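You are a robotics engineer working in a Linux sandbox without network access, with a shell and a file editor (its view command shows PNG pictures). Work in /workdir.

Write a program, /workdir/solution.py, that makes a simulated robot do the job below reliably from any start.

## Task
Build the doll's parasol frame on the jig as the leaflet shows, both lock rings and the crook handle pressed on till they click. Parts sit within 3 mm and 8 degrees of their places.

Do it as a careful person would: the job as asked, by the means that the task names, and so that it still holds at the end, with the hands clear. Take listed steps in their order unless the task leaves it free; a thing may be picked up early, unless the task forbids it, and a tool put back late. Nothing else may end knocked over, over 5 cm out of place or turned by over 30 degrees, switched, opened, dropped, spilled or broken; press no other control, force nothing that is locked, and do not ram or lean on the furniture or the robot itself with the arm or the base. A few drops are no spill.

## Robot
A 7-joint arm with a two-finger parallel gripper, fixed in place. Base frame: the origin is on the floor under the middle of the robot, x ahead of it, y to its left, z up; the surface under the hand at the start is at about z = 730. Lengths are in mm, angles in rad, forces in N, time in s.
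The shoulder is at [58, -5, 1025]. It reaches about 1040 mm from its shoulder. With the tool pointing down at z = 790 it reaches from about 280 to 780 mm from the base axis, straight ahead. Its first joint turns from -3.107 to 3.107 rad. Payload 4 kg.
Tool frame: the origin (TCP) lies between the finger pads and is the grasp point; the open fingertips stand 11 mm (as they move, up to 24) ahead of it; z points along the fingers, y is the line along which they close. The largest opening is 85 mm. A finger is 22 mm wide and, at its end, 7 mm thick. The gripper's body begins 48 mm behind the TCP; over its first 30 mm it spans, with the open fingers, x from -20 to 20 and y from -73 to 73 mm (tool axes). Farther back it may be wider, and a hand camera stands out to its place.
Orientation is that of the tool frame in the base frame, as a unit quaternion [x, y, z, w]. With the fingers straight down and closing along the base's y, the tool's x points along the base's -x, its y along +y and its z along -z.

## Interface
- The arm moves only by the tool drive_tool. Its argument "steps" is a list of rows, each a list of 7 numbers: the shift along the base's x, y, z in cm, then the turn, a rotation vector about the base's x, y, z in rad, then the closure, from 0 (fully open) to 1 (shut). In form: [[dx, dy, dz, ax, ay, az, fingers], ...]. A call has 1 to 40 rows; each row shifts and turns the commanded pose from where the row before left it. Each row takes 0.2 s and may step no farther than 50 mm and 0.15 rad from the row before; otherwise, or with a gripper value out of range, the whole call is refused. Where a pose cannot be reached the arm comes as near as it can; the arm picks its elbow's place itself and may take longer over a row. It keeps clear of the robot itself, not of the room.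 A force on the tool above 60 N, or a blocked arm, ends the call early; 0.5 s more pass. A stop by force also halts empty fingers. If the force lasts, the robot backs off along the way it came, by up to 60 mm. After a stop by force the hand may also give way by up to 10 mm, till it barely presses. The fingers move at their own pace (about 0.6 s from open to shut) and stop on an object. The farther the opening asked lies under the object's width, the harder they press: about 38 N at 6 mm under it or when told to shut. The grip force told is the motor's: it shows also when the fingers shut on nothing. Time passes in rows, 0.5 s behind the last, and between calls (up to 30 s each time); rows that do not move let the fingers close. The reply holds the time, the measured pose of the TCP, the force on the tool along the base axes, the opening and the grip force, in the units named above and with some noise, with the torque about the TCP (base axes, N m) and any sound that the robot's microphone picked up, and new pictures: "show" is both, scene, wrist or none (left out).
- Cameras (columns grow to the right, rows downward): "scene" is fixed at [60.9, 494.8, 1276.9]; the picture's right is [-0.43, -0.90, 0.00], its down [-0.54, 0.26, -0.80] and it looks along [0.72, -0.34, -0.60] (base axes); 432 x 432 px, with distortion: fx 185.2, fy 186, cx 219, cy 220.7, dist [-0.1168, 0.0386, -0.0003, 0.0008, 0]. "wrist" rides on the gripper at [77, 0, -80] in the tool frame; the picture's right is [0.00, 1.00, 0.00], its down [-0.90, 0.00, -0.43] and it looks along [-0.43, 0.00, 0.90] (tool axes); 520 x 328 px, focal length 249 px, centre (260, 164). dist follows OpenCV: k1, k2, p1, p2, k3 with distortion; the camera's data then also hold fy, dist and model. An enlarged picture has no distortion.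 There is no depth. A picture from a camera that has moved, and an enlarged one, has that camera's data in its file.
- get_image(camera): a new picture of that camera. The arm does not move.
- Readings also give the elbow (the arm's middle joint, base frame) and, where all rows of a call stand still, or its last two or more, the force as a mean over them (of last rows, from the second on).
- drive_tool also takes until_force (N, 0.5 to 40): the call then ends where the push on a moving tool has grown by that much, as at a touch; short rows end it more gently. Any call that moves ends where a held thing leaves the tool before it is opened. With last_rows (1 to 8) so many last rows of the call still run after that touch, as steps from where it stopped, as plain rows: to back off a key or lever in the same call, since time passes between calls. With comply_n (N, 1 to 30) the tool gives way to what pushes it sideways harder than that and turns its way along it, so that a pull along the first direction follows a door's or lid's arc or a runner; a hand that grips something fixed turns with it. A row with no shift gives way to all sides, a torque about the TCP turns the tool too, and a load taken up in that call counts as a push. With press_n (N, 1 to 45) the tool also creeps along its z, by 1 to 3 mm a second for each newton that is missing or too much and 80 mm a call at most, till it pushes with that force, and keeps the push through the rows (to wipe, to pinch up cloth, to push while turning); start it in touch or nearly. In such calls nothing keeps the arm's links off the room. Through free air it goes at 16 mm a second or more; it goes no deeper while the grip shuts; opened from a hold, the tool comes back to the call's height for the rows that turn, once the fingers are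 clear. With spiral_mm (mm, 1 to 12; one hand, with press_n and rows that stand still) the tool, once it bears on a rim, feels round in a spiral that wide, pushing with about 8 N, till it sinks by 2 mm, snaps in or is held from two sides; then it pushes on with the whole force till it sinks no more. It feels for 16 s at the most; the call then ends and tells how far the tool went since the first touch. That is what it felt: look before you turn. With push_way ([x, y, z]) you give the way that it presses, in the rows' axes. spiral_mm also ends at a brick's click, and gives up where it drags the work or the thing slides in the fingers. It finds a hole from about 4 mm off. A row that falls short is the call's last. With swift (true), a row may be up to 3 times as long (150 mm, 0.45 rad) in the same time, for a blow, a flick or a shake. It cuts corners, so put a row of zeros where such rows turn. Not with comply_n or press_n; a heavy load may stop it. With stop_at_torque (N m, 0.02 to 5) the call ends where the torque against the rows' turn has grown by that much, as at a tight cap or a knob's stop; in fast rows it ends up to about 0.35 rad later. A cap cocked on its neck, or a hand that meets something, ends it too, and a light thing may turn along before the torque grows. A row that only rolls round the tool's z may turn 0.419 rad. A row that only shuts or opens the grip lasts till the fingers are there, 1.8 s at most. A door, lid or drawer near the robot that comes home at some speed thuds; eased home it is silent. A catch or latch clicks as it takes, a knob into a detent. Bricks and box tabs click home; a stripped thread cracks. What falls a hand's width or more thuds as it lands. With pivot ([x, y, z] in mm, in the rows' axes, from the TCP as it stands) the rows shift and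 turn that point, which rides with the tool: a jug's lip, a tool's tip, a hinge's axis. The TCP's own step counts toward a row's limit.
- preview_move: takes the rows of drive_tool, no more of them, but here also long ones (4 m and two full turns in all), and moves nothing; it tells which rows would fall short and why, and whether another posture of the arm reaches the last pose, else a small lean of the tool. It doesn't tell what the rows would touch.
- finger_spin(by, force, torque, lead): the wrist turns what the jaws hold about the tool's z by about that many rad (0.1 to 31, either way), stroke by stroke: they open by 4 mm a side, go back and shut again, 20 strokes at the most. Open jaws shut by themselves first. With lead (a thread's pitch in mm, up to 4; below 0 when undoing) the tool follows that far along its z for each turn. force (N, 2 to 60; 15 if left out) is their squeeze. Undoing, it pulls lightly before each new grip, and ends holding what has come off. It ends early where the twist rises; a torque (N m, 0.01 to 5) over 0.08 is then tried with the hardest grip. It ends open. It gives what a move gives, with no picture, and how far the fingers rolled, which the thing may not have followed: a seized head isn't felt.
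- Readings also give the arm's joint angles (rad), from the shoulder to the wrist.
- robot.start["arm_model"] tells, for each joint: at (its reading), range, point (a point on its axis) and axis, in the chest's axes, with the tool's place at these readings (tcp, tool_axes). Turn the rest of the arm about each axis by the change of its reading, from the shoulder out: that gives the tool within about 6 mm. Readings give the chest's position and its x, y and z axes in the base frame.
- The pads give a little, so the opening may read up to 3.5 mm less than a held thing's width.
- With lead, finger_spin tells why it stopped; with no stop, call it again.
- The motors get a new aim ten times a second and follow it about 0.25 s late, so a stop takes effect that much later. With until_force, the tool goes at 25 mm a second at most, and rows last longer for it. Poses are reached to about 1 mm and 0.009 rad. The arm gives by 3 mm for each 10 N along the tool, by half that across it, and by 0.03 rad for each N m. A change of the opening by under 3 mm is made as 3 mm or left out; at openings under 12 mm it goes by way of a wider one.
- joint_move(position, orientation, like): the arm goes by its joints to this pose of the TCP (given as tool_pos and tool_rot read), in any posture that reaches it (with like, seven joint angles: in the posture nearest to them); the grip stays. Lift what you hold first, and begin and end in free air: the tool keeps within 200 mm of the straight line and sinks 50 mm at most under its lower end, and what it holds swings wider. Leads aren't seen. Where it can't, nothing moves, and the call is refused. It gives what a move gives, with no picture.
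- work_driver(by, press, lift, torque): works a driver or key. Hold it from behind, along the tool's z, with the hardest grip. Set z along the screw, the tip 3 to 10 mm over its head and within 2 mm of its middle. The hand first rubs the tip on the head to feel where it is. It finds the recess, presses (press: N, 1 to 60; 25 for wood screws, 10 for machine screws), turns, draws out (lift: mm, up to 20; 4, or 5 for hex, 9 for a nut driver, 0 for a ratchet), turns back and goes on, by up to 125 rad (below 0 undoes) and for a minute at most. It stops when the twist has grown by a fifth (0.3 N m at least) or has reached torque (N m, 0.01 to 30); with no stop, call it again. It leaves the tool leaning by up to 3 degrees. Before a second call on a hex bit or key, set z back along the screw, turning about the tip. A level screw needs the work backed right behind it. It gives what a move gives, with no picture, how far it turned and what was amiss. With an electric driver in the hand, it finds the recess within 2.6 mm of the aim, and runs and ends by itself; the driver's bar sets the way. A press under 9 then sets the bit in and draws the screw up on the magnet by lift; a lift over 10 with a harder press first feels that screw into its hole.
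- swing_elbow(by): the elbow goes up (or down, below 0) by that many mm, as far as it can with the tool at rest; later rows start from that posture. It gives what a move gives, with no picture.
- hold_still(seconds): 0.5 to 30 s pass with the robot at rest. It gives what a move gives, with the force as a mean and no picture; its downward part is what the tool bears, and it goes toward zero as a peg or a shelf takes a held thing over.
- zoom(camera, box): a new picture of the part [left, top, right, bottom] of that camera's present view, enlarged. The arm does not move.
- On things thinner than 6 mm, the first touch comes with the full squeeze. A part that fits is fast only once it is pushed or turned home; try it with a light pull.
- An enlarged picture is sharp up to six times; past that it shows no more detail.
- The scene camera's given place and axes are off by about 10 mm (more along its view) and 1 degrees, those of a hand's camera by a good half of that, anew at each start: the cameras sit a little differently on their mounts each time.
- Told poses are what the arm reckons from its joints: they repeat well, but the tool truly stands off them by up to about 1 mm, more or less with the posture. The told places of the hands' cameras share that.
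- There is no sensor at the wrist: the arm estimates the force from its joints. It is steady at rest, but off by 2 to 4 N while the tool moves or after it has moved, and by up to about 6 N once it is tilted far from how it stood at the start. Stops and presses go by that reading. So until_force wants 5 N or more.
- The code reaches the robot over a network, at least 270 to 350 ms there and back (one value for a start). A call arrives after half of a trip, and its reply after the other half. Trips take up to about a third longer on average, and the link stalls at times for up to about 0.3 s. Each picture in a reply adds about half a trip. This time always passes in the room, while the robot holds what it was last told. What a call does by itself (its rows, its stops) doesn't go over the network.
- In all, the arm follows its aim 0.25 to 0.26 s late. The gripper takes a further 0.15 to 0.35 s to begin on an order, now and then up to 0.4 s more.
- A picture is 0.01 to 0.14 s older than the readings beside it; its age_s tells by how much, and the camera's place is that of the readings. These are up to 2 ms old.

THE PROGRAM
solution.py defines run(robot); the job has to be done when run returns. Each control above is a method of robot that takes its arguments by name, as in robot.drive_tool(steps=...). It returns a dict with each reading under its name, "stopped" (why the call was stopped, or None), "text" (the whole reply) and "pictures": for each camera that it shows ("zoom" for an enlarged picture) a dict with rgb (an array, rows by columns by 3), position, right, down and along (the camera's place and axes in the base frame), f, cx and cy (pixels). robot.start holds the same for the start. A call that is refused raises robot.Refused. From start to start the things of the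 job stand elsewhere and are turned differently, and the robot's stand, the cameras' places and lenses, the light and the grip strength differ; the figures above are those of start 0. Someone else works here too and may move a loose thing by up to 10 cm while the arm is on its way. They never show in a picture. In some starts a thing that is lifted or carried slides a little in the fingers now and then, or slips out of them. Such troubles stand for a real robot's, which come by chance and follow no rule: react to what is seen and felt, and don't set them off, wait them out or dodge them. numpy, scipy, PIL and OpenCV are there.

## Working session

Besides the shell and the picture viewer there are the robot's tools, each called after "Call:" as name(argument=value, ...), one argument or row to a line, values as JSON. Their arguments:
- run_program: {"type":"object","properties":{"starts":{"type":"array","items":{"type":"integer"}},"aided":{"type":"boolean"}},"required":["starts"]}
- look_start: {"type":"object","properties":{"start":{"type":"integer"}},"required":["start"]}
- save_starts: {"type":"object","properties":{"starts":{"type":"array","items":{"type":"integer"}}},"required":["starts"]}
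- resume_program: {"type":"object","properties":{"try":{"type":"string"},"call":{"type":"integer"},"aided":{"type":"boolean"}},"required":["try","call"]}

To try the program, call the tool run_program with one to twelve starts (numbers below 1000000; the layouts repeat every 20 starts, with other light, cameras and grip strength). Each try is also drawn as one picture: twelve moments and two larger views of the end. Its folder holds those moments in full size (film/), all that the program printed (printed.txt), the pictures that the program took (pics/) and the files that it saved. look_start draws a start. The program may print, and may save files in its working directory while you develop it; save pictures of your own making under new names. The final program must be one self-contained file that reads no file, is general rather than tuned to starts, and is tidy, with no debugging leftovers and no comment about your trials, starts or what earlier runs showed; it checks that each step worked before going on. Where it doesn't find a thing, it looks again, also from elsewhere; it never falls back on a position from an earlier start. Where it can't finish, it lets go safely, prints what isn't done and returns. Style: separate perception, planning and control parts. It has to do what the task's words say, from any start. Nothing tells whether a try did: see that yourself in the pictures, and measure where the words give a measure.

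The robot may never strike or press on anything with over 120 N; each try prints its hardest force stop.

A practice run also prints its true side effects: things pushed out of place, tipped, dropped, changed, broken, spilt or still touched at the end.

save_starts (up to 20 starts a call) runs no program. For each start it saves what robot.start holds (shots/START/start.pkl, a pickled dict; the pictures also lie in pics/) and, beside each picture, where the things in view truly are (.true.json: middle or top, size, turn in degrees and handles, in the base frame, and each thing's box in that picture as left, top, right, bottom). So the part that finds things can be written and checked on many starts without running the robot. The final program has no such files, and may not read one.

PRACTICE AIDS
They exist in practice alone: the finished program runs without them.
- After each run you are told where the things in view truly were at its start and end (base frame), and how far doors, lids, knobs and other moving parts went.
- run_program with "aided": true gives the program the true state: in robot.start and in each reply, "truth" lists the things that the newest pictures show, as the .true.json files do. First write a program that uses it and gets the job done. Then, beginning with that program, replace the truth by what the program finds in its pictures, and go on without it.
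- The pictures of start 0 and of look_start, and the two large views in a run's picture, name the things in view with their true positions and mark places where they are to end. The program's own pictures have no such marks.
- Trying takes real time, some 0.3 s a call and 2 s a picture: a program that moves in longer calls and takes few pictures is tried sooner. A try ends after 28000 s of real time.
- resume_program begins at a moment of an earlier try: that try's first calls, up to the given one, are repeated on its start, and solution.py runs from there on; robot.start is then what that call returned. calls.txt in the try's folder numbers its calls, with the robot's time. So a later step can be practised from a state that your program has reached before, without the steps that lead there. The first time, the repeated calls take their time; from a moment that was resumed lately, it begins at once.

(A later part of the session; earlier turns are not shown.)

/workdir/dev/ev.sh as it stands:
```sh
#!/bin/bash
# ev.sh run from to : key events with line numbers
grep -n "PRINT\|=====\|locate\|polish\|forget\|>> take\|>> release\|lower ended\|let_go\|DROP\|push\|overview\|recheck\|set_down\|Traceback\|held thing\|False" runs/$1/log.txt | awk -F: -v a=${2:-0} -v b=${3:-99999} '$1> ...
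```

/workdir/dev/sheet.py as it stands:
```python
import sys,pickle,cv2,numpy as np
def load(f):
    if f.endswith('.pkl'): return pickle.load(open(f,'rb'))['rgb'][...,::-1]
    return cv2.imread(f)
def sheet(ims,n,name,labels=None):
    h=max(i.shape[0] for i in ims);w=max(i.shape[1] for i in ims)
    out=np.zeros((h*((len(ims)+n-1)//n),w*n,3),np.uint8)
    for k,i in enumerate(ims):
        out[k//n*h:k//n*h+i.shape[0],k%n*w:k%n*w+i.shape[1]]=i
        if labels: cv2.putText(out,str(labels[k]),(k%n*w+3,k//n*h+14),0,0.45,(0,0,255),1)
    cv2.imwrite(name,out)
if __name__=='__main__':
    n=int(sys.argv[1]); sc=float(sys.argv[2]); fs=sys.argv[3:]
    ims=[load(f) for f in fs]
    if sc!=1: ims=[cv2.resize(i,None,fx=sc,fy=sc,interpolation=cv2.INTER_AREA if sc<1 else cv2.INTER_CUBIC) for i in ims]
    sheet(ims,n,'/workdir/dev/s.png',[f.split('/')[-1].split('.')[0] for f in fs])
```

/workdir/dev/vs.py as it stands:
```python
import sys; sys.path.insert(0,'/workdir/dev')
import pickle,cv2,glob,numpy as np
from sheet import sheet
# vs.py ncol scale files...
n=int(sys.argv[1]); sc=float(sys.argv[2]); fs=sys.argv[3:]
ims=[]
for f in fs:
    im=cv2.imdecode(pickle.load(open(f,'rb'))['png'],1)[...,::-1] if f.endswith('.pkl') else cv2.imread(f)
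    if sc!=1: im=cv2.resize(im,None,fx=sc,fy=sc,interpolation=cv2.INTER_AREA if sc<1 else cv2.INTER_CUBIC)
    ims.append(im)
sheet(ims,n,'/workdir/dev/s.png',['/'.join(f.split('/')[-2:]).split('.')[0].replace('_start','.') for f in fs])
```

Call:
run_program(
  starts=[213,207,4,15,18],
  aided=true,
)

```text
start 213: the program ran to its end; ended at 1500 s after 620 calls; force stops 0; side effects: none; picture: runs/047_start213/film.png
truly, at the start (base frame, mm): short black notch middle [442.0, -73.0, 754.0], turned -90.0 degrees; yellow stop sleeve middle [582.0, -73.0, 753.0], turned -90.0 degrees; tall green runner middle [555.0, -233.0, 752.0], turned -32.0 degrees; gold tip cup middle [675.0, -247.0, 736.0], turned -117.0 degrees; long bamboo rib middle [587.0, 560.0, 760.0], turned -4.0 degrees; red stretcher middle [448.0, 571.0, 755.0], turned -4.0 degrees; long bamboo rib middle [584.0, 527.0, 760.0], turned -4.0 degrees; red stretcher middle [446.0, 537.0, 755.0], turned -4.0 degrees; long bamboo rib middle [582.0, 493.0, 760.0], turned -4.0 degrees; red stretcher middle [443.0, 503.0, 755.0], turned -4.0 degrees; long bamboo rib middle [579.0, 459.0, 760.0], turned -4.0 degrees; red stretcher middle [441.0, 469.0, 755.0], turned -4.0 degrees; long bamboo rib middle [577.0, 425.0, 760.0], turned -4.0 degrees; red stretcher middle [438.0, 435.0, 755.0], turned -4.0 degrees; long bamboo rib middle [574.0, 391.0, 760.0], turned -4.0 degrees; red stretcher middle [436.0, 401.0, 755.0], turned -4.0 degrees
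truly, at the end (base frame, mm): short black notch middle [552.0, 170.0, 776.0], turned -90.0 degrees; tall green runner middle [552.0, 170.0, 832.0], turned 30.0 degrees; gold tip cup middle [552.0, 170.0, 896.0], turned -44.0 degrees; red collar middle [552.0, 170.0, 908.0], turned -66.0 degrees; long bamboo rib middle [475.0, 126.0, 778.0], turned -150.0 degrees; red stretcher middle [507.0, 145.0, 801.0], turned -150.0 degrees; long bamboo rib middle [475.0, 215.0, 778.0], turned 150.0 degrees; red stretcher middle [508.0, 196.0, 801.0], turned 150.0 degrees; long bamboo rib middle [552.0, 259.0, 778.0], turned 90.0 degrees; red stretcher middle [552.0, 222.0, 801.0], turned 89.0 degrees; long bamboo rib middle [629.0, 214.0, 778.0], turned 30.0 degrees; red stretcher middle [596.0, 196.0, 801.0], turned 30.0 degrees; long bamboo rib middle [630.0, 126.0, 778.0], turned -30.0 degrees; red stretcher middle [596.0, 146.0, 801.0], turned -30.0 degrees; long bamboo rib middle [552.0, 81.0, 778.0], turned -90.0 degrees; red stretcher middle [553.0, 119.0, 801.0], turned -91.0 degrees
the notch slipped out of the fingers
the rib slipped out of the fingers
stopped in row 14: the held thing left the tool; the command
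the lock ring slipped out of the fingers
stopped in row 7: the held thing left the tool; the commande
the sleeve slipped out of the fingers
the runner slipped out of the fingers
the stretcher slipped out of the fingers
the stretcher slipped out of the fingers
the lock ring slipped out of the fingers
stopped in row 5: the held thing left the tool; the commande
the tip cup slipped out of the fingers
the collar slipped out of the fingers
the crook handle slipped out of the fingers
The frame is built.

start 207: the program ran to its end; ended at 1766 s after 672 calls; force stops 0; side effects: none; picture: runs/047_start207/film.png
truly, at the start (base frame, mm): short black notch middle [515.0, 98.0, 750.0], turned 95.0 degrees; yellow stop sleeve middle [597.0, 275.0, 753.0], turned -37.0 degrees; tall green runner middle [575.0, 47.0, 759.0], turned 136.0 degrees; gold tip cup middle [725.0, 215.0, 743.0], turned -117.0 degrees; red collar middle [639.0, 331.0, 751.0], turned -37.0 degrees; long bamboo rib middle [164.0, 744.0, 760.0], turned 45.0 degrees; long bamboo rib middle [188.0, 720.0, 760.0], turned 45.0 degrees; long bamboo rib middle [213.0, 696.0, 760.0], turned 45.0 degrees; long bamboo rib middle [237.0, 673.0, 760.0], turned 45.0 degrees; long bamboo rib middle [261.0, 649.0, 760.0], turned 45.0 degrees; long bamboo rib middle [285.0, 625.0, 760.0], turned 45.0 degrees; white lock ring middle [556.0, 219.0, 752.0], turned -37.0 degrees; white lock ring middle [623.0, 169.0, 752.0], turned -37.0 degrees; crook handle middle [713.0, 276.0, 774.0], turned -37.0 degrees; blue frame jig middle [412.0, 440.0, 830.0], turned -45.0 degrees; hub board middle [610.0, 222.0, 743.0], turned -37.0 degrees
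truly, at the end (base frame, mm): tall green runner middle [412.0, 440.0, 832.0], turned -165.0 degrees; gold tip cup middle [412.0, 440.0, 896.0], turned -104.0 degrees; red collar middle [412.0, 440.0, 908.0], turned -33.0 degrees; long bamboo rib middle [389.0, 354.0, 778.0], turned -105.0 degrees; red stretcher middle [399.0, 390.0, 801.0], turned -105.0 degrees; long bamboo rib middle [326.0, 416.0, 778.0], turned -165.0 degrees; red stretcher middle [362.0, 427.0, 801.0], turned -165.0 degrees; long bamboo rib middle [349.0, 502.0, 778.0], turned 135.0 degrees; red stretcher middle [376.0, 476.0, 801.0], turned 135.0 degrees; long bamboo rib middle [435.0, 526.0, 778.0], turned 75.0 degrees; red stretcher middle [425.0, 489.0, 801.0], turned 75.0 degrees; long bamboo rib middle [498.0, 463.0, 778.0], turned 15.0 degrees; red stretcher middle [461.0, 453.0, 801.0], turned 15.0 degrees; long bamboo rib middle [475.0, 377.0, 778.0], turned -45.0 degrees; white lock ring middle [412.0, 440.0, 783.0], turned 2.0 degrees; white lock ring middle [412.0, 440.0, 829.0], turned -1.0 degrees
the notch slipped out of the fingers
the rib slipped out of the fingers
the lock ring slipped out of the fingers
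the sleeve slipped out of the fingers
the runner slipped out of the fingers
the stretcher slipped out of the fingers
the lock ring slipped out of the fingers
the tip cup slipped out of the fingers
the collar slipped out of the fingers
the crook handle slipped out of the fingers
the crook handle didn't stay in its place
The frame is built.

start 4: the program ran to its end; ended at 1109 s after 440 calls; force stops 0; side effects: none; picture: runs/047_start4/film.png
truly, at the start (base frame, mm): short black notch middle [379.0, 105.0, 751.0], turned -1.0 degrees; yellow stop sleeve middle [499.0, 254.0, 753.0], turned -45.0 degrees; tall green runner middle [453.0, 26.0, 759.0], turned 12.0 degrees; gold tip cup middle [576.0, 49.0, 736.0], turned 81.0 degrees; red collar middle [548.0, 303.0, 751.0], turned -45.0 degrees; long bamboo rib middle [46.0, 734.0, 760.0], turned 56.0 degrees; red stretcher middle [-31.0, 619.0, 755.0], turned 56.0 degrees; long bamboo rib middle [75.0, 715.0, 760.0], turned 56.0 degrees; red stretcher middle [-3.0, 600.0, 755.0], turned 56.0 degrees; long bamboo rib middle [103.0, 696.0, 760.0], turned 56.0 degrees; red stretcher middle [25.0, 581.0, 755.0], turned 56.0 degrees; long bamboo rib middle [131.0, 677.0, 760.0], turned 56.0 degrees; red stretcher middle [53.0, 562.0, 755.0], turned 56.0 degrees; long bamboo rib middle [159.0, 658.0, 760.0], turned 56.0 degrees; red stretcher middle [81.0, 543.0, 755.0], turned 56.0 degrees; long bamboo rib middle [187.0, 639.0, 760.0], turned 56.0 degrees
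truly, at the end (base frame, mm): short black notch middle [306.0, 405.0, 776.0], turned 75.0 degrees; yellow stop sleeve middle [305.0, 405.0, 799.0], turned 3.0 degrees; tall green runner middle [305.0, 405.0, 832.0], turned 77.0 degrees; gold tip cup middle [576.0, 49.0, 736.0], turned 81.0 degrees; long bamboo rib middle [283.0, 320.0, 778.0], turned -105.0 degrees; red stretcher middle [-31.0, 619.0, 755.0], turned 56.0 degrees; long bamboo rib middle [219.0, 381.0, 778.0], turned -165.0 degrees; red stretcher middle [254.0, 391.0, 801.0], turned -165.0 degrees; long bamboo rib middle [243.0, 468.0, 778.0], turned 135.0 degrees; red stretcher middle [268.0, 441.0, 801.0], turned 134.0 degrees; long bamboo rib middle [329.0, 490.0, 778.0], turned 75.0 degrees; red stretcher middle [318.0, 455.0, 801.0], turned 74.0 degrees; long bamboo rib middle [390.0, 428.0, 778.0], turned 15.0 degrees; red stretcher middle [355.0, 419.0, 801.0], turned 14.0 degrees; long bamboo rib middle [368.0, 342.0, 778.0], turned -45.0 degrees; red stretcher middle [342.0, 369.0, 801.0], turned -46.0 degrees
the notch slipped out of the fingers
the rib slipped out of the fingers
the lock ring slipped out of the fingers
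the sleeve slipped out of the fingers
the runner slipped out of the fingers
the stretcher slipped out of the fingers
there is no free route
the stretcher doesn't sit in the fingers as it should
out of reach
out of reach
out of reach
out of reach
out of reach
out of reach
out of reach
out of reach
Stopped: out of reach
Not done: stretcher, lock ring, tip cup, collar, crook handl

start 15: the program ran to its end; ended at 1907 s after 718 calls; force stops 0; side effects: none; picture: runs/047_start15/film.png
truly, at the start (base frame, mm): short black notch middle [435.0, 190.0, 754.0], turned -45.0 degrees; yellow stop sleeve middle [534.0, 289.0, 753.0], turned -45.0 degrees; tall green runner middle [726.0, 250.0, 752.0], turned 38.0 degrees; gold tip cup middle [573.0, 72.0, 736.0], turned 130.0 degrees; red collar middle [583.0, 339.0, 751.0], turned -45.0 degrees; long bamboo rib middle [90.0, 775.0, 760.0], turned 40.0 degrees; long bamboo rib middle [112.0, 749.0, 760.0], turned 40.0 degrees; long bamboo rib middle [134.0, 723.0, 760.0], turned 40.0 degrees; long bamboo rib middle [155.0, 696.0, 760.0], turned 40.0 degrees; long bamboo rib middle [177.0, 670.0, 760.0], turned 40.0 degrees; long bamboo rib middle [199.0, 644.0, 760.0], turned 40.0 degrees; white lock ring middle [484.0, 240.0, 752.0], turned -45.0 degrees; white lock ring middle [544.0, 180.0, 752.0], turned -45.0 degrees; crook handle middle [648.0, 274.0, 774.0], turned -45.0 degrees; hub board middle [539.0, 235.0, 743.0], turned -45.0 degrees; blue frame jig middle [341.0, 440.0, 830.0], turned -45.0 degrees
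truly, at the end (base frame, mm): yellow stop sleeve middle [341.0, 440.0, 799.0], turned 32.0 degrees; tall green runner middle [341.0, 440.0, 832.0], turned 15.0 degrees; long bamboo rib middle [318.0, 354.0, 778.0], turned -105.0 degrees; red stretcher middle [327.0, 390.0, 801.0], turned -105.0 degrees; long bamboo rib middle [255.0, 417.0, 778.0], turned -165.0 degrees; red stretcher middle [291.0, 426.0, 801.0], turned -165.0 degrees; long bamboo rib middle [278.0, 503.0, 778.0], turned 135.0 degrees; long bamboo rib middle [427.0, 464.0, 778.0], turned 15.0 degrees; long bamboo rib middle [404.0, 377.0, 778.0], turned -45.0 degrees; red stretcher middle [377.0, 404.0, 801.0], turned -45.0 degrees; white lock ring middle [341.0, 440.0, 783.0], turned -14.0 degrees; white lock ring middle [341.0, 440.0, 829.0], turned -21.0 degrees; crook handle middle [617.0, 271.0, 749.0], turned 70.0 degrees; hub board middle [536.0, 220.0, 743.0], turned -48.0 degrees; frame leaflet middle [734.0, 486.0, 863.0], turned -45.0 degrees; blue frame jig middle [341.0, 440.0, 830.0], turned -45.0 degrees
the notch slipped out of the fingers
the rib slipped out of the fingers
stopped in row 9: the held thing left the tool; the commande
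stopped in row 6: the held thing left the tool; the commande
the rib slipped out of the fingers
the lock ring slipped out of the fingers
the sleeve slipped out of the fingers
the runner slipped out of the fingers
stopped in row 12: the held thing left the tool; the command
the stretcher slipped out of the fingers
the lock ring slipped out of the fingers
the tip cup slipped out of the fingers
the collar slipped out of the fingers
stopped in row 10: the held thing left the tool; the command
the crook handle or something near it was in the fingers' wa
the crook handle or something near it was in the fingers' wa
the crook handle or something near it was in the fingers' wa
the crook handle or something near it was in the fingers' wa
the crook handle or something near it was in the fingers' wa
the crook handle or something near it was in the fingers' wa
the crook handle or something near it was in the fingers' wa
Stopped: the crook handle or something near it was in the fi
Not done: crook handle

start 18: the program ran to its end; ended at 1602 s after 643 calls; force stops 0; side effects: none; picture: runs/047_start18/film.png
truly, at the start (base frame, mm): short black notch middle [492.0, -73.0, 754.0], turned -90.0 degrees; yellow stop sleeve middle [632.0, -73.0, 753.0], turned -90.0 degrees; tall green runner middle [429.0, -160.0, 758.0], turned 47.0 degrees; gold tip cup middle [529.0, -276.0, 736.0], turned -96.0 degrees; long bamboo rib middle [615.0, 585.0, 760.0], turned 2.0 degrees; long bamboo rib middle [616.0, 551.0, 760.0], turned 2.0 degrees; red stretcher middle [478.0, 546.0, 755.0], turned 2.0 degrees; long bamboo rib middle [618.0, 517.0, 760.0], turned 2.0 degrees; red stretcher middle [479.0, 512.0, 755.0], turned 2.0 degrees; long bamboo rib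 middle [619.0, 483.0, 760.0], turned 2.0 degrees; red stretcher middle [480.0, 478.0, 755.0], turned 2.0 degrees; long bamboo rib middle [620.0, 449.0, 760.0], turned 2.0 degrees; red stretcher middle [481.0, 444.0, 755.0], turned 2.0 degrees; long bamboo rib middle [621.0, 415.0, 760.0], turned 2.0 degrees; red stretcher middle [483.0, 410.0, 755.0], turned 2.0 degrees; white lock ring middle [562.0, -73.0, 752.0], turned -90.0 degrees
truly, at the end (base frame, mm): tall green runner middle [602.0, 170.0, 832.0], turned -30.0 degrees; gold tip cup middle [602.0, 170.0, 896.0], turned -47.0 degrees; red collar middle [602.0, 170.0, 908.0], turned -82.0 degrees; long bamboo rib middle [526.0, 126.0, 778.0], turned -150.0 degrees; red stretcher middle [558.0, 145.0, 801.0], turned -149.0 degrees; long bamboo rib middle [525.0, 215.0, 778.0], turned 150.0 degrees; red stretcher middle [559.0, 196.0, 801.0], turned 150.0 degrees; long bamboo rib middle [602.0, 259.0, 778.0], turned 91.0 degrees; red stretcher middle [602.0, 221.0, 801.0], turned 90.0 degrees; long bamboo rib middle [678.0, 214.0, 778.0], turned 30.0 degrees; red stretcher middle [646.0, 196.0, 801.0], turned 30.0 degrees; long bamboo rib middle [680.0, 126.0, 778.0], turned -30.0 degrees; red stretcher middle [646.0, 145.0, 801.0], turned -30.0 degrees; long bamboo rib middle [602.0, 81.0, 778.0], turned -90.0 degrees; white lock ring middle [602.0, 170.0, 783.0], turned -75.0 degrees; white lock ring middle [602.0, 170.0, 829.0], turned -38.0 degrees
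stopped in row 8: the held thing left the tool; the commande
the notch slipped out of the fingers
stopped in row 7: the held thing left the tool; the commande
the rib slipped out of the fingers
the rib slipped out of the fingers
the rib slipped out of the fingers
the lock ring slipped out of the fingers
the sleeve slipped out of the fingers
the runner slipped out of the fingers
the stretcher slipped out of the fingers
stopped in row 5: the held thing left the tool; the commande
the lock ring slipped out of the fingers
the tip cup slipped out of the fingers
the collar slipped out of the fingers
the crook handle slipped out of the fingers
The frame is built.
```

```bash
cd /workdir; grep -h NEGATIVE runs/047_*/log.txt | sort | uniq -c; W=170 dev/ev.sh 047_start4 | tail -62
```

```text
      4 PRINT NEGATIVE collar none
      4 PRINT NEGATIVE crook handle none
      9 PRINT NEGATIVE lock ring none
      5 PRINT NEGATIVE notch none
      5 PRINT NEGATIVE runner none
      5 PRINT NEGATIVE sleeve none
      4 PRINT NEGATIVE tip cup none
447:PRINT the runner slipped out of the fingers
463:= 9 runner
465:= 10 stretcher
466:take stretcher at [108 524 755] up [0 0 1] w 3.9 at [40 0 20] z [0.26 0 -0.97] cost 0.0 waycost 0.4
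481:<< lower ended 0.1 False
482:release at [316 394 820] up [-0.47 0 0.88] tool z [-0.16 0.16 -0.97]
489:= 11 stretcher
490:take stretcher at [80 543 755] up [0 0 1] w 3.9 at [40 0 20] z [0.26 0 -0.97] cost 0.0 waycost 0.3
505:<< lower ended 0.5 False
506:release at [320 409 820] up [-0.47 0 0.88] tool z [-0.22 -0.06 -0.97]
513:= 12 stretcher
514:take stretcher at [51 563 755] up [0 0 1] w 3.9 at [40 0 20] z [0.26 0 -0.97] cost 0.0 waycost 0.3
529:<< lower ended 0.1 False
530:release at [309 421 820] up [-0.47 0 0.88] tool z [-0.06 -0.22 -0.97]
537:= 13 stretcher
538:take stretcher at [23 582 755] up [0 0 1] w 3.9 at [47 0 18] z [0 0 -1] cost 0.0 waycost 0.3
553:<< lower ended -0.0 False
554:release at [293 416 820] up [-0.47 0 0.88] tool z [0.34 -0.33 -0.88]
561:= 14 stretcher
562:take stretcher at [-5 601 755] up [0 0 1] w 3.9 at [47 0 18] z [0 0 -1] cost 0.0 waycost 0.4
577:PRINT FORCED DROP stretcher at 13 of 22
581:forget stretcher [-5 0 18]
583:PRINT the stretcher slipped out of the fingers
599:fit105 polish stretcher FOUND mid [253.29 390.24 803.82] up [0.52 0.85 -0.11] moved 90 | 0.96/0.72 rival 0.74/8 0.74/8
600:= 14 stretcher
601:take stretcher at [253 390 804] up [0.52 0.85 -0.11] w 5.8 at [68 26 -0] z [0.42 -0.91 0 ] cost 5.7 waycost 1.2
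606:PRINT there is no free route
615:= 14 stretcher
616:take stretcher at [253 390 804] up [0.52 0.85 -0.11] w 5.8 at [68 26 -0] z [0.42 -0.91 0 ] cost 5.7 waycost 1.4
627:forget stretcher [253 390 807]
629:PRINT the stretcher doesn't sit in the fingers as it should
646:fit112 polish stretcher FOUND mid [253.13 390.2 803.32] up [0.51 0.85 -0.11] moved 90 | 0.97/0.70 rival 0.84/7 0.72/7
647:= 14 stretcher
648:take stretcher at [253 390 803] up [0.51 0.85 -0.11] w 5.8 at [47 19 -0] z [0 -1 0] cost 0.0 waycost 0.6
656:set_down 
664:<< lower ended -1.3 False
665:release at [609 -71 739] up [0 1 0] tool z [0 0 -1]
669:forget stretcher [630 -35 739]
675:fit115 locate stretcher FOUND mid [630.29 -34.41 734.41] up [-0.05 1 0 ] | 1.19/0.91/0* 1.19/0.91/0 1.19/0.91/0 1.19/0.91/0 1.18/0.91/1 1.10/0.87/90
678:fit116 polish stretcher FOUND mid [630.37 -34.4 734.35] up [-0.05 1 0.01] moved 0 | 1.08/0.79 rival 0.98/90 0.98/90
679:take stretcher at [630 -34 734] up [-0.05 1 0.01] w 5.8 at [72 25 -0] z [0.26 -0.97 0 ] cost 3.6 waycost 0.3
687:set_down 
695:<< lower ended -1.4 False
696:release at [488 95 747] up [0 0.64 0.77] tool z [-0.7 0.34 -0.62]
700:forget stretcher [458 66 747]
706:fit119 locate stretcher FOUND mid [459.54 64.88 745.31] up [0 0 1] | 1.13/0.85/0* 1.13/0.85/0 1.13/0.85/0 1.02/0.79/89 1.02/0.79/89 0.95/0.70/7
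710:fit120 polish stretcher FOUND mid [459.6 64.85 745.39] up [0 0.01 1 ] moved 0 | 1.07/0.82 rival 0.98/89 0.98/89
711:take stretcher at [460 65 745] up [0 0.01 1 ] w 3.9 at [40 0 24] z [0.26 0 -0.97] cost 1.5 waycost 0.5
732:<< lower ended 0.2 False
733:release at [289 401 820] up [-0.47 0 0.88] tool z [0.21 0.06 -0.97]
740:= 15 stretcher
741:take stretcher at [-33 620 755] up [0 0 1] w 3.9 at [40 0 20] z [0.26 0 -0.97] cost 0.0 waycost 0.5
745:PRINT the arm stopped on its way: out of reach
749:PRINT the arm stopped on its way: out of reach
753:PRINT the arm stopped on its way: out of reach
757:PRINT the arm stopped on its way: out of reach
761:PRINT the arm stopped on its way: out of reach
765:PRINT the arm stopped on its way: out of reach
769:PRINT the arm stopped on its way: out of reach
773:PRINT the arm stopped on its way: out of reach
774:PRINT Stopped: the arm stopped on its way: out of reach
777:PRINT Not done: stretcher, lock ring, tip cup, collar, crook handle
```

```bash
cd /workdir && cat src/40_motion.py
```

```text
# ======================================================================================
# Planning: the arm's postures and its routes
# ======================================================================================

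SHOULDER = np.array([60.0, 0.0, 1024.6])
UPPER_ARM, FOREARM, HAND_LENGTH = 420.7, 314.4, 309.5
JOINT_LOW = np.array([-3.05, -0.4, -3.05, 0.035, -3.05, -2.04, -3.05])
JOINT_HIGH = np.array([3.05, 2.2, 3.05, 2.53, 3.05, 2.04, 3.05])
LINKS = ((0, 0, 0), (0, -11.8, UPPER_ARM), (0, 0, 0), (0, 12.8, FOREARM), (0, 0, 0), (0, 0, HAND_LENGTH), (0, 0, 0))
ROW_SHIFT, LOADED_ROW_SHIFT, ROW_TURN = 44.0, 25.0, 0.135
SAFE_INLAND, LOW_CARRY = 50.0, TABLE_Z + 140
CRUISING = TABLE_Z + np.array([90, 130, 180, 240, 290, 340])
UNUSABLE = 1e3


def joint_turns(index, angles):
    """The rotations of one joint for a batch of angles, and its axis."""
    c, s, zero, one = np.cos(angles), np.sin(angles), np.zeros_like(angles), np.ones_like(angles)
    if index % 2:
        return np.stack([c, zero, s, zero, one, zero, -s, zero, c], 1).reshape(-1, 3, 3), np.array([0, 1.0, 0])
    sign = 1.0 if index == 0 else -1.0
    return np.stack([c, -sign * s, zero, sign * s, c, zero, zero, zero, one], 1).reshape(-1, 3, 3), sign * UP


def forward(joints):
    """For a batch of postures: the tool's poses, the Jacobians (m, rad) and the elbows."""
    axes, place = np.tile(np.eye(3), (len(joints), 1, 1)), np.tile(SHOULDER, (len(joints), 1))
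    hinges, places = [], []
    for index, link in enumerate(LINKS):
        turns, axis = joint_turns(index, joints[:, index])
        hinges.append(axes @ axis)
        places.append(place)
        axes = axes @ turns
        place = place + axes @ np.array(link, float)
    hinges, places = np.stack(hinges, 1), np.stack(places, 1)
    poses = np.tile(np.eye(4), (len(joints), 1, 1))
    poses[:, :3, :3], poses[:, :3, 3] = axes * [-1, -1, 1], place
    jacobians = np.concatenate([np.cross(hinges, place[:, None] - places) / 1000, hinges], 2).transpose(0, 2, 1)
    return poses, jacobians, places[:, 3]


def wrist_of(pose):
    return pose[:3, 3] - HAND_LENGTH * pose[:3, 2]


def postures(pose):
    """Postures, elbow up, that put the tool near this pose."""
    reach = wrist_of(pose) - SHOULDER
    distance = norm(reach)
    if not 250 < distance < UPPER_ARM + FOREARM - 3:
        return np.zeros((0, 7))
    out = reach / distance
    along = (distance ** 2 + UPPER_ARM ** 2 - FOREARM ** 2) / (2 * distance)
    up = unit(UP - out * out[2])
    swivels = np.linspace(-0.9, 0.9, 13)[:, None]
    outwards = np.cos(swivels) * up + np.sin(swivels) * np.cross(out, up)
    elbows = along * out + np.sqrt(UPPER_ARM ** 2 - along ** 2) * outwards
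    forwards = np.where(elbows[:, :2] @ out[:2] > -40, 1, -1)
    q1 = np.arctan2(elbows[:, 1] * forwards, elbows[:, 0] * forwards)
    q2 = np.arccos(elbows[:, 2] / UPPER_ARM) * forwards
    axes = joint_turns(0, q1)[0] @ joint_turns(1, q2)[0]
    forearm = np.einsum("nij,ni->nj", axes, unit(reach - elbows))
    q3, q4 = np.arctan2(-forearm[:, 1], forearm[:, 0]), np.arccos(forearm[:, 2])
    axes = axes @ joint_turns(2, q3)[0] @ joint_turns(3, q4)[0]
    rest = axes.transpose(0, 2, 1) @ (pose[:3, :3] * [-1, -1, 1])
    q5, q6 = -np.arctan2(rest[:, 1, 2], rest[:, 0, 2]), np.arccos(np.clip(rest[:, 2, 2], -1, 1))
    q7 = -np.arctan2(rest[:, 2, 1], -rest[:, 2, 0])
    plain = np.c_[q1, q2, q3, q4, q5, q6, q7]
    return np.vstack([plain, np.c_[plain[:, :4], wrap(q5 + np.pi), -q6, wrap(q7 + np.pi)]])


def elbow_offset(poses, elbows):
    """How far each elbow has swung out of the upright plane through the shoulder and the wrist."""
    out = unit((poses[:, :3, 3] - HAND_LENGTH * poses[:, :3, 2] - SHOULDER)[:, :2])
    return np.abs(out[:, 0] * (elbows - SHOULDER)[:, 1] - out[:, 1] * (elbows - SHOULDER)[:, 0])


def strain(joints, poses, jacobians, elbows):
    """How near each posture is to a joint's end, to a singularity, to the robot's body or to the bench."""
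    room = np.minimum(joints - JOINT_LOW, JOINT_HIGH - joints)
    ease = np.sqrt(np.maximum(np.linalg.eigvalsh(jacobians @ jacobians.transpose(0, 2, 1))[:, 0], 1e-9))
    cost = 2 * np.sum(np.maximum(1 - room / 0.35, 0) ** 2, 1) + (0.06 / ease) ** 2
    cost += np.maximum(1 - (elbows[:, 2] - SHOULDER[2]) / 200, 0) ** 2 + (elbow_offset(poses, elbows) / 260) ** 4
    return cost + UNUSABLE * ((room.min(1) < 0.06) | (ease < 0.018) | (elbows[:, 2] < SHOULDER[2] + 30))


def track(joints, path):
    """Follows a path of poses from a batch of postures as the arm would: last postures, worst strains."""
    joints, worst = joints.copy(), np.zeros(len(joints))
    for pose in path:
        for _ in range(6):
            poses, jacobians, elbows = forward(joints)
            turns = Rotation.from_matrix(pose[:3, :3] @ poses[:, :3, :3].transpose(0, 2, 1)).as_rotvec()
            errors = np.c_[(pose[:3, 3] - poses[:, :3, 3]) / 1000, turns]
            if np.all((norm(errors) < 0.004) | (worst >= UNUSABLE)):
                break
            damped = jacobians @ jacobians.transpose(0, 2, 1) + 1e-4 * np.eye(6)
            steps = np.einsum("nij,ni->nj", jacobians, np.linalg.solve(damped, errors[..., None])[..., 0])
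            joints += steps * np.minimum(1, 0.3 / np.maximum(np.abs(steps).max(1, keepdims=True), 1e-9))
        worst = np.maximum(worst, strain(joints, poses, jacobians, elbows) + UNUSABLE * (norm(errors) > 0.006))
        if worst.min() >= UNUSABLE:
            break
    return joints, worst


def side_and_slant(pose):
    """Splits a tool's orientation into its camera's bearing and a slant away from straight down."""
    upright = swing(pose[:3, 2], -UP) @ pose
    return yaw_of(upright), rotation_vector(inverse(upright) @ pose)


def blend(start, end, long_way, bow):
    """Gives the poses at any parts of the way between two tool poses. The tool turns about the vertical the short
    or the long way round, and its path bows out to the left by that much."""
    (side0, slant0), (side1, slant1) = side_and_slant(start), side_and_slant(end)
    sweep, chord = wrap(side1 - side0), end[:3, 3] - start[:3, 3]
    sweep -= long_way * 2 * np.pi * np.sign(sweep)
    aside = bow * unit(np.array([-chord[1], chord[0], 0]))
    return lambda parts: [shift(*(start[:3, 3] + part * chord + 4 * part * (1 - part) * aside))
                          @ turn(np.pi * heading((side0 + part * sweep) / 2)) @ turn(slant0 + part * (slant1 - slant0))
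                          for part in parts]


def stretch(start, end, row_shift=ROW_SHIFT, long_way=False, bow=0.0, eased=True):
    """The poses of the rows from one pose to another, starting and ending gently."""
    poses_at = blend(start, end, long_way, bow)
    probe = poses_at((0, 0.02, 0.5, 0.52, 0.98, 1))
    paces = [np.divide(gap(a, b), (row_shift, ROW_TURN)) for a, b in zip(probe[::2], probe[1::2])]
    full = max(50 * np.max(paces), 0.01)
    rows = np.arange(int(np.ceil(full + 1.5 * eased)))
    speeds = np.minimum(1, (np.minimum(rows, rows[::-1]) + 1) / 2.5) if eased else np.ones(len(rows))
    while speeds.max() * full > speeds.sum():
        speeds = np.insert(speeds, len(speeds) // 2, speeds.max())
    return poses_at(np.cumsum(speeds) / speeds.sum())


def along(path, step):
    """Poses, so far apart at most, along a path of straight pieces on which the tool doesn't turn."""
    poses = [path[0]]
    for start, end in zip(path, path[1:]):
        chord = end[:3, 3] - start[:3, 3]
        parts = np.linspace(0, 1, int(np.ceil(norm(chord) / step)) + 1)[1:]
        poses += [shift(*(part * chord)) @ start for part in parts]
    return poses


def surface_points(shape, spacing=4.0):
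    """Points along a shape's edges and round sides."""
    edges = np.concatenate([shape.outline(eye) for eye in np.diag([1e4, 1e4, 1e4])[:1 + bool(len(shape.barrels))]])
    points = [np.linspace(a, b, int(norm(b - a) / spacing) + 2) for a, b in edges]
    points = np.vstack([*points, shape.corners])
    return points[np.unique(np.round(points / (0.6 * spacing)), axis=0, return_index=True)[1]]


@functools.cache
def skin(shape):
    return surface_points(shape)


class Obstacles:
    """The table and the things on it, as the hand and its load must keep clear of them."""

    def __init__(self, bodies):
        self.bodies = list(bodies)
        self.skins = [apply(body.pose, skin(body.shape)) for body in self.bodies]
        self.points = np.vstack([np.zeros((0, 3)), *self.skins])
        self.boxes = np.reshape([(points.min(0), points.max(0)) for points in self.skins], (-1, 2, 3))

    def room(self, shape, pose, limit=20.0):
        """How far a shape at this pose stays from everything, up to the limit."""
        corners = apply(pose, shape.corners)
        low, high = corners.min(0) - limit, corners.max(0) + limit
        room = min(limit, corners[:, 2].min() - TABLE_Z)
        close = np.flatnonzero(np.all((self.boxes[:, 0] < high) & (self.boxes[:, 1] > low), 1))
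        if len(close):
            near = between(np.vstack([self.skins[k] for k in close]), low, high)
            room = shape.clearance(apply(inverse(pose), near), limit).min(initial=room)
        for k in close:
            near, body = between(corners, self.boxes[k, 0] - limit, self.boxes[k, 1] + limit), self.bodies[k]
            if len(near):
                room = body.shape.clearance(apply(inverse(body.pose), near), limit).min(initial=room)
        return room

    def room_on(self, path, carried, limit=20.0, give_up=-np.inf):
        """The least room along a path of tool poses for the bodies that ride with the tool."""
        least = limit
        for pose, body in itertools.product([*path[::8], *path[4::8], *path[2::4], *path[1::2]], carried):
            least = min(least, self.room(body.shape, pose @ body.pose, least))
            if least < give_up:
                break
        return least


def hand_bodies(opening):
    """The pads and the rest of the hand."""
    return [Body(shape(round(opening)), np.eye(4), in_hand=True) for shape in (pads_shape, bulk_shape)]


def work_strain(work):
    """The least strain with which any posture gets through these tool poses."""
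    starts = postures(work[0])
    return track(starts, along(work, 60))[1].min() if len(starts) else UNUSABLE


def lifted(pose, height, upright):
    """The pose raised to this height, set upright if wanted, and drawn in or out where the arm needs that."""
    if height <= pose[2, 3] and not upright:
        return pose
    farthest = np.clip(norm(wrist_of(pose) - SHOULDER), 700, 720)
    pose = raised(pose, max(height - pose[2, 3], 0))
    if upright:
        pose = shift(*pose[:3, 3]) @ tool_axes(side_and_slant(pose)[0])
    reach = wrist_of(pose) - SHOULDER
    flat = np.clip(norm(reach[:2]), 230, np.sqrt(max(farthest ** 2 - reach[2] ** 2, 230 ** 2)))
    return shift(*(unit(reach[:2]) * flat - reach[:2])) @ pose


@dataclass
class Route:
    """Rows to drive, then (if the posture has to change) a move by the joints, then more rows."""
    first: list
    swap: tuple = None
    last: list = field(default_factory=list)


def plain_ways(start, goal):
    """The poses to pass between the start and the goal on ways that go up, across and down, from low to high."""
    lowest = max(start[2, 3], goal[2, 3])
    heights = [lowest] + [height for height in CRUISING if height > lowest + 15]
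    return [(start, goal)] + [(lifted(start, height, upright), lifted(goal, height, upright))
                              for upright, height in itertools.product((False, True), heights)]


def low_ways(start, goal):
    """Ways on which a load can't fall far: they come at the goal from aside if need be, and only there go up."""
    direct = [way for way in plain_ways(start, goal) if way[1][2, 3] < LOW_CARRY]
    sides = [shift(*(length * heading(angle))) for length in (60, 120) for angle in np.arange(0, 360, 45) * DEG]
    sides.sort(key=lambda side: norm((side @ goal - start)[:2, 3]))
    if direct:
        return direct + [(above, side @ over) for above, over in direct[1:3] for side in sides]
    return [(lifted(start, height, False), raised(side @ goal, height - goal[2, 3]), raised(side @ goal, 10))
            for height in CRUISING[:2] if height > start[2, 3] - 15 for side in sides]


def scattered_ways(start, goal):
    """Ways by poses that are scattered round those of the plain ways."""
    random = np.random.default_rng(0)

    def beside(pose, height, scatter):
        aside = shift(*random.normal(0, scatter, 2)) @ pose @ turn_z(random.normal(0, scatter / 200))
        return lifted(aside, height, random.random() < 0.5)

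    heights = sorted({round(over[2, 3]) for _, over in plain_ways(start, goal)[1:]})
    return [(beside(start, height, scatter), beside(goal, height, 70))
            for scatter in (0, 0, 0, 60, 60) for height in heights]


def is_direct(sweep):
    """Whether the tool keeps as near to the straight line as a move by the joints must."""
    places = sweep[:, :3, 3]
    line = np.linspace(places[0], places[-1], 30)
    return norm(places[:, None] - line).min(1).max() < 185 and places[:, 2].min() > line[:, 2].min() - 45


class RoutePlanner:
    """Finds a free route to the first of the poses `work` that ends in a posture fit for them all."""

    def __init__(self, start, joints, work, obstacles, carried, chart):
        self.start, self.goal, self.work, self.joints = start, work[0], along(work, 60), np.array([joints], float)
        self.obstacles, self.carried, self.chart = obstacles, carried, chart
        self.load = next((body for body in carried if isinstance(body, Part)), None)
        self.easiest = work_strain(work)
        self.bearable = max(12.0, track(self.joints, [start])[1][0] + 2)

    def best(self, may_swap):
        ends = self.start, self.goal
        for candidates in ((low_ways(*ends) if self.load else []) + plain_ways(*ends), scattered_ways(*ends)):
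            ways = [(above, overs) for above, *overs in candidates
                    if self.free(self.start, above) and all(map(self.free, overs, [*overs[1:], self.goal]))]
            fallback = None
            for route, good in self.by_rows(ways):
                if good:
                    return route
                fallback = fallback or route
            route = next(self.by_joints(ways), fallback) if may_swap else fallback
            if route:
                return route
        return None

    def free(self, first, second, *manner):
        ends = [pose for pose in (first, second) if pose is self.start or pose is self.goal]
        needed = np.clip(0.7 * self.obstacles.room_on(ends, self.carried), 0.5, 12)
        path = stretch(first, second, 14, *manner, eased=False)
        return self.obstacles.room_on(path, self.carried, needed + 1, needed) >= needed

    def rows(self, first, second, *manner):
        row_shift = LOADED_ROW_SHIFT if self.load else ROW_SHIFT
        return stretch(first, second, row_shift, *manner) if max(gap(first, second)) > 1e-4 else []

    def last_rows(self, overs):
        return [pose for leg in itertools.pairwise([*overs, self.goal]) for pose in self.rows(*leg)]

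    def over_table(self, path):
        """Whether the load stays well away from the table's edge, as far as the path's ends allow."""
        if not self.load:
            return True
        middles = np.array([apply(pose @ self.load.pose, self.load.kind.middle) for pose in [self.start, *path]])
        depths = self.chart.inland(middles)
        return np.all(depths > np.minimum(min(depths[0], depths[-1]) - 15, SAFE_INLAND + (middles[:, 2] - TABLE_Z) / 2))

    def by_rows(self, ways):
        """Routes that keep the posture, and whether each ends in a good one. A low load is carried round things."""
        for (above, overs), bow, long_way in itertools.product(ways, (0, 50, -50, 100, -100, 160, -160), (False, True)):
            if (bow and not (self.load and above[2, 3] < LOW_CARRY)) or not self.free(above, overs[0], long_way, bow):
                continue
            path = self.rows(self.start, above) + self.rows(above, overs[0], long_way, bow) + self.last_rows(overs)
            if self.over_table(path):
                arrived, on_way = track(self.joints, path)
                at_work = track(arrived, self.work)[1][0] if on_way[0] < self.bearable else UNUSABLE
                if at_work < max(self.easiest + 1.2, 6):
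                    yield Route(path), at_work < self.easiest + 1.2

    def by_joints(self, ways):
        """Routes that change the posture in free air."""
        for above, (over, *later) in sorted(ways, key=lambda way: way[0][2, 3]):
            first, last, options = self.rows(self.start, above), self.last_rows([over, *later]), postures(over)
            risen, rising = track(self.joints, first)
            if rising[0] < self.bearable and len(options):
                options = track(options, [over])[0]
                costs = track(options, [over, *last, *self.work])[1] + 0.15 * np.abs(options - risen).max(1)
                sweeps = ((best, forward(np.linspace(risen[0], options[best], 40))[0]) for best in np.argsort(costs))
                for best, sweep in itertools.islice(filter(lambda option: is_direct(option[1]), sweeps), 3):
                    if costs[best] < UNUSABLE and self.obstacles.room_on(sweep, self.carried, 41, 40) >= 40:
                        yield Route(first, (over, options[best]), last)


def way_out(pose, obstacles, carried):
    """The lowest pose straight above this one at which the hand and its load are clear of all things."""
    for height in range(0, 260, 10):
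        if obstacles.room_on([raised(pose, height)], carried, 4) >= 3:
            return raised(pose, height)
    return raised(pose, 40)
```

```bash
cd /workdir && sed -n 736,777p runs/047_start4/log.txt | cut -c1-330; echo; sed -n 596,630p runs/047_start4/log.txt | cut -c1-250; grep -l "out of reach" runs/03[2-9]*/log.txt runs/04*/log.txt
```

```text
  #427 1095.6s drive_tool5 up38  pos [244.1 388.4 860.6] F [ 0.  -0.9 -0.8] w 16.0  
  pic118 #428 zoom 2.3 view-aim [-0.36  0.33  0.4 ] q [ 1.94  0.62  1.    2.    2.57 -0.68 -0.39]
fit123 check_place stretcher worth 1.11 edge 0.85 d [ 0.32  0.07 -0.76 -0.2  -0.55 -0.11]
<< advance cpu 47.7
>> advance ========== 15 stretcher
>> take stretcher at [-33. 620. 755.] up [0. 0. 1.] w 3.9 at [40.  0. 20.] z [ 0.26 -0.   -0.97] cost 0.0 waycost 0.5
  #429 1097.8s swing_elbow {'by': 300} pos [244.1 388.3 860.3] F [ 0.2 -0.9 -0.8] w 16.0  out of reach, approached as far as the arm can: row 1
  #430 1100.0s drive_tool5 up110  pos [244.1 388.3 860.3] F [ 0.2 -0.8 -0.8] w 16.0  out of reach, approached as far as the arm can: row 1 (row 1: the arm would meet the robot's body; short by 13.0 mm and 0.0 rad)
!! take: the arm stopped on its way: out of reach
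PRINT Setback: the arm stopped on its way: out of reach
>> recover 
  #431 1101.0s drive_tool5 up30  pos [244.1 388.3 860.3] F [ 0.2 -0.8 -0.8] w 16.0  out of reach, approached as far as the arm can: row 1 (row 1: the arm would meet the robot's body; short by 3.0 mm and 0.0 rad)
!! recover: the arm stopped on its way: out of reach
PRINT Setback: the arm stopped on its way: out of reach
>> recover 
  #432 1102.1s drive_tool5 up30  pos [244.1 388.3 860.3] F [ 0.2 -0.8 -0.8] w 16.0  out of reach, approached as far as the arm can: row 1 (row 1: the arm would meet the robot's body; short by 3.0 mm and 0.0 rad)
!! recover: the arm stopped on its way: out of reach
PRINT Setback: the arm stopped on its way: out of reach
>> recover 
  #433 1103.2s drive_tool5 up30  pos [244.1 388.3 860.3] F [ 0.2 -0.9 -0.8] w 16.0  out of reach, approached as far as the arm can: row 1 (row 1: the arm would meet the robot's body; short by 3.0 mm and 0.0 rad)
!! recover: the arm stopped on its way: out of reach
PRINT Setback: the arm stopped on its way: out of reach
>> recover 
  #434 1104.2s drive_tool5 up30  pos [244.1 388.3 860.3] F [ 0.2 -0.9 -0.9] w 16.0  out of reach, approached as far as the arm can: row 1 (row 1: the arm would meet the robot's body; short by 3.0 mm and 0.0 rad)
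!! recover: the arm stopped on its way: out of reach
PRINT Setback: the arm stopped on its way: out of reach
>> recover 
  #435 1105.3s drive_tool5 up30  pos [244.1 388.3 860.3] F [ 0.2 -0.9 -0.8] w 16.0  out of reach, approached as far as the arm can: row 1 (row 1: the arm would meet the robot's body; short by 3.0 mm and 0.0 rad)
!! recover: the arm stopped on its way: out of reach
PRINT Setback: the arm stopped on its way: out of reach
>> recover 
  #436 1106.3s drive_tool5 up30  pos [244.1 388.3 860.3] F [ 0.2 -0.9 -0.8] w 16.0  out of reach, approached as far as the arm can: row 1 (row 1: the arm would meet the robot's body; short by 3.0 mm and 0.0 rad)
!! recover: the arm stopped on its way: out of reach
PRINT Setback: the arm stopped on its way: out of reach
>> recover 
  #437 1107.4s drive_tool5 up30  pos [244.1 388.3 860.3] F [ 0.2 -0.8 -0.9] w 16.0  out of reach, approached as far as the arm can: row 1 (row 1: the arm would meet the robot's body; short by 3.0 mm and 0.0 rad)
!! recover: the arm stopped on its way: out of reach
PRINT Setback: the arm stopped on its way: out of reach
PRINT Stopped: the arm stopped on its way: out of reach
>> stand_clear peak MB 406 cpu 161
  #438 1108.4s drive_tool3 up60  pos [244.1 388.3 860.3] F [ 0.2 -0.8 -0.9] w 16.0  out of reach, approached as far as the arm can: row 1 (row 1: the arm would meet the robot's body; short by 15.0 mm and 0.0 rad)
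PRINT Not done: stretcher, lock ring, tip cup, collar, crook handle

  #341 831.9s drive_tool22 up0  pos [236.5 419.8 892.2] F [0.1 0.8 0.4] w 0.0  
  pic98 #342 zoom 3.7 view-aim [-0.41  0.16 -0.24] q [ 1.52  0.53  0.54  1.74 -0.35  0.94 -1.9 ]
fit104 examine stretcher worth 0.67 edge 0.42 d [-0.65  1.21  4.14  2.77  2.56 -1.02]
fit105 polish stretcher FOUND mid [253.29 390.24 803.82] up [ 0.52  0.85 -0.11] moved 90 cpu 3.7 | 0.96/0.72 rival 0.74/8 0.74/8
>> advance ========== 14 stretcher
>> take stretcher at [253. 390. 804.] up [ 0.52  0.85 -0.11] w 5.8 at [68. 26. -0.] z [ 0.42 -0.91  0.  ] cost 5.7 waycost 1.2
  #343 840.0s drive_tool5 up128  pos [ 236.5  419.  1020.5] F [-0.7 -1.2 -0.4] w 12.8  
  #344 842.1s swing_elbow {'by': 300} pos [ 236.8  419.1 1020.5] F [-0.4 -0.6 -0.3] w 12.8  out of reach, approached as far as the arm can: row 1
  #345 845.9s drive_tool8 up60  pos [ 236.7  419.3 1080.5] F [ 1.1  0.2 -1.1] w 12.8  
!! take: there is no free route
PRINT Setback: there is no free route
>> recover 
>> track_jig 
  #346 848.8s drive_tool6 up-13  pos [330.1 363.5 936. ] F [-1.   0.1  0.1] w 12.8  
  pic99 #347 zoom 1.3 view-aim [0.15 0.36 0.  ] q [ 0.81  0.41  0.2   1.81 -0.59  0.97 -1.32]
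  #348 854.6s drive_tool20 up34  pos [346.9 428.9 936.3] F [0.5 1.1 0.3] w 12.8  
  pic100 #349 zoom 1.3 view-aim [-0.19 -0.23  0.3 ] q [ 0.87  0.87 -0.06  0.94 -0.1   1.71 -0.39]
fit106 track_jig jig 0.78 d [ 0.    0.01  0.    0.    0.   -0.01]
fit107 track_jig jig 0.78 d [0. 0. 0. 0. 0. 0.]
>> advance ========== 14 stretcher
>> take stretcher at [253. 390. 804.] up [ 0.52  0.85 -0.11] w 5.8 at [68. 26. -0.] z [ 0.42 -0.91  0.  ] cost 5.7 waycost 1.4
  #350 858.9s drive_tool5 up84  pos [ 347.7  428.9 1020.2] F [ 0.7  1.5 -1.1] w 12.8  
  #351 862.3s joint_move  pos [ 264.1  384.7 1019.7] F [ 0.1  0.2 -1. ] w 12.8  
  #352 869.6s drive_tool9 up-8  pos [263.9 385.2 877. ] F [-1.1 -0.2  2.5] w 12.8  
  pic101 #353 zoom 3.0 view-aim [-0.3  -0.07 -0.31] q [ 1.17  0.8  -0.73  2.36  1.76  1.44 -3.05]
fit108 take stretcher True d [ 0.88  1.61 -0.17 -0.31 -0.02  1.47] | 1.18 1.16 1.16 1.18 1.17
  #354 872.0s drive_tool2 up2  pos [262.9 384.2 879.2] F [-1.4 -1.4  1.4] w 12.8  
  #355 874.7s drive_tool9 up-5 {'until_force': 8.0} pos [261.3 388.7 841.1] F [-0.4 -0.8  3. ] w 12.8  
  #356 876.1s drive_tool1 up0  pos [261.3 388.6 841.1] F [-0.3 -0.9  3. ] w 0.0  
  #357 877.6s drive_tool1 up0  pos [261.2 388.6 841.1] F [-0.3 -0.9  3. ] w 12.8  
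  #358 879.5s drive_tool5 up38  pos [262.2 384.3 878.8] F [-0.7  0.   1. ] w 12.8  
>> forget stretcher [253. 390. 807.]
!! take: the stretcher doesn't sit in the fingers as it should
PRINT Setback: the stretcher doesn't sit in the fingers as it should
>> recover 
runs/032_start101/log.txt
runs/032_start102/log.txt
runs/032_start104/log.txt
runs/032_start105/log.txt
runs/032_start106/log.txt
runs/032_start108/log.txt
runs/032_start109/log.txt
runs/032_start111/log.txt
runs/032_start113/log.txt
runs/032_start114/log.txt
runs/032_start115/log.txt
runs/032_start117/log.txt
runs/033_start114/log.txt
runs/037_start120/log.txt
runs/037_start123/log.txt
runs/037_start126/log.txt
runs/037_start127/log.txt
runs/037_start128/log.txt
runs/037_start130/log.txt
runs/037_start132/log.txt
runs/037_start133/log.txt
runs/037_start134/log.txt
runs/037_start136/log.txt
runs/037_start138/log.txt
runs/037_start139/log.txt
runs/038_start140/log.txt
runs/038_start147/log.txt
runs/038_start148/log.txt
runs/038_start150/log.txt
runs/038_start152/log.txt
runs/038_start156/log.txt
runs/039_start161/log.txt
runs/039_start162/log.txt
runs/039_start163/log.txt
runs/039_start165/log.txt
runs/039_start169/log.txt
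runs/039_start174/log.txt
runs/039_start177/log.txt
runs/042_start184/log.txt
runs/042_start186/log.txt
runs/042_start191/log.txt
runs/042_start193/log.txt
runs/042_start195/log.txt
runs/042_start198/log.txt
runs/042_start199/log.txt
runs/043_start186/log.txt
runs/044_start18/log.txt
runs/047_start15/log.txt
runs/047_start18/log.txt
runs/047_start207/log.txt
runs/047_start213/log.txt
runs/047_start4/log.txt
```

```bash
cd /workdir && grep -c "robot's body" runs/0*/log.txt | grep -v ":0"; grep -h "out of reach" runs/03[2-9]*/log.txt runs/04*/log.txt | grep -v swing_elbow | grep -v 047 | grep "#" | cut -c1-260 | head -20; python3 dev/vs.py 2 1.5 runs/047_start4/film/11*.png runs/047_start4/film/00*.png
```

```text
runs/015_start10/log.txt:1
runs/018_start10/log.txt:1
runs/047_start4/log.txt:9
  #430 1100.0s drive_tool5 up110  pos [244.1 388.3 860.3] F [ 0.2 -0.8 -0.8] w 16.0  out of reach, approached as far as the arm can: row 1 (row 1: the arm would meet the robot's body; short by 13.0 mm and 0.0 rad)
  #431 1101.0s drive_tool5 up30  pos [244.1 388.3 860.3] F [ 0.2 -0.8 -0.8] w 16.0  out of reach, approached as far as the arm can: row 1 (row 1: the arm would meet the robot's body; short by 3.0 mm and 0.0 rad)
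  #432 1102.1s drive_tool5 up30  pos [244.1 388.3 860.3] F [ 0.2 -0.8 -0.8] w 16.0  out of reach, approached as far as the arm can: row 1 (row 1: the arm would meet the robot's body; short by 3.0 mm and 0.0 rad)
  #433 1103.2s drive_tool5 up30  pos [244.1 388.3 860.3] F [ 0.2 -0.9 -0.8] w 16.0  out of reach, approached as far as the arm can: row 1 (row 1: the arm would meet the robot's body; short by 3.0 mm and 0.0 rad)
  #434 1104.2s drive_tool5 up30  pos [244.1 388.3 860.3] F [ 0.2 -0.9 -0.9] w 16.0  out of reach, approached as far as the arm can: row 1 (row 1: the arm would meet the robot's body; short by 3.0 mm and 0.0 rad)
  #435 1105.3s drive_tool5 up30  pos [244.1 388.3 860.3] F [ 0.2 -0.9 -0.8] w 16.0  out of reach, approached as far as the arm can: row 1 (row 1: the arm would meet the robot's body; short by 3.0 mm and 0.0 rad)
  #436 1106.3s drive_tool5 up30  pos [244.1 388.3 860.3] F [ 0.2 -0.9 -0.8] w 16.0  out of reach, approached as far as the arm can: row 1 (row 1: the arm would meet the robot's body; short by 3.0 mm and 0.0 rad)
  #437 1107.4s drive_tool5 up30  pos [244.1 388.3 860.3] F [ 0.2 -0.8 -0.9] w 16.0  out of reach, approached as far as the arm can: row 1 (row 1: the arm would meet the robot's body; short by 3.0 mm and 0.0 rad)
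  #438 1108.4s drive_tool3 up60  pos [244.1 388.3 860.3] F [ 0.2 -0.8 -0.9] w 16.0  out of reach, approached as far as the arm can: row 1 (row 1: the arm would meet the robot's body; short by 15.0 mm and 0.0 rad)
```

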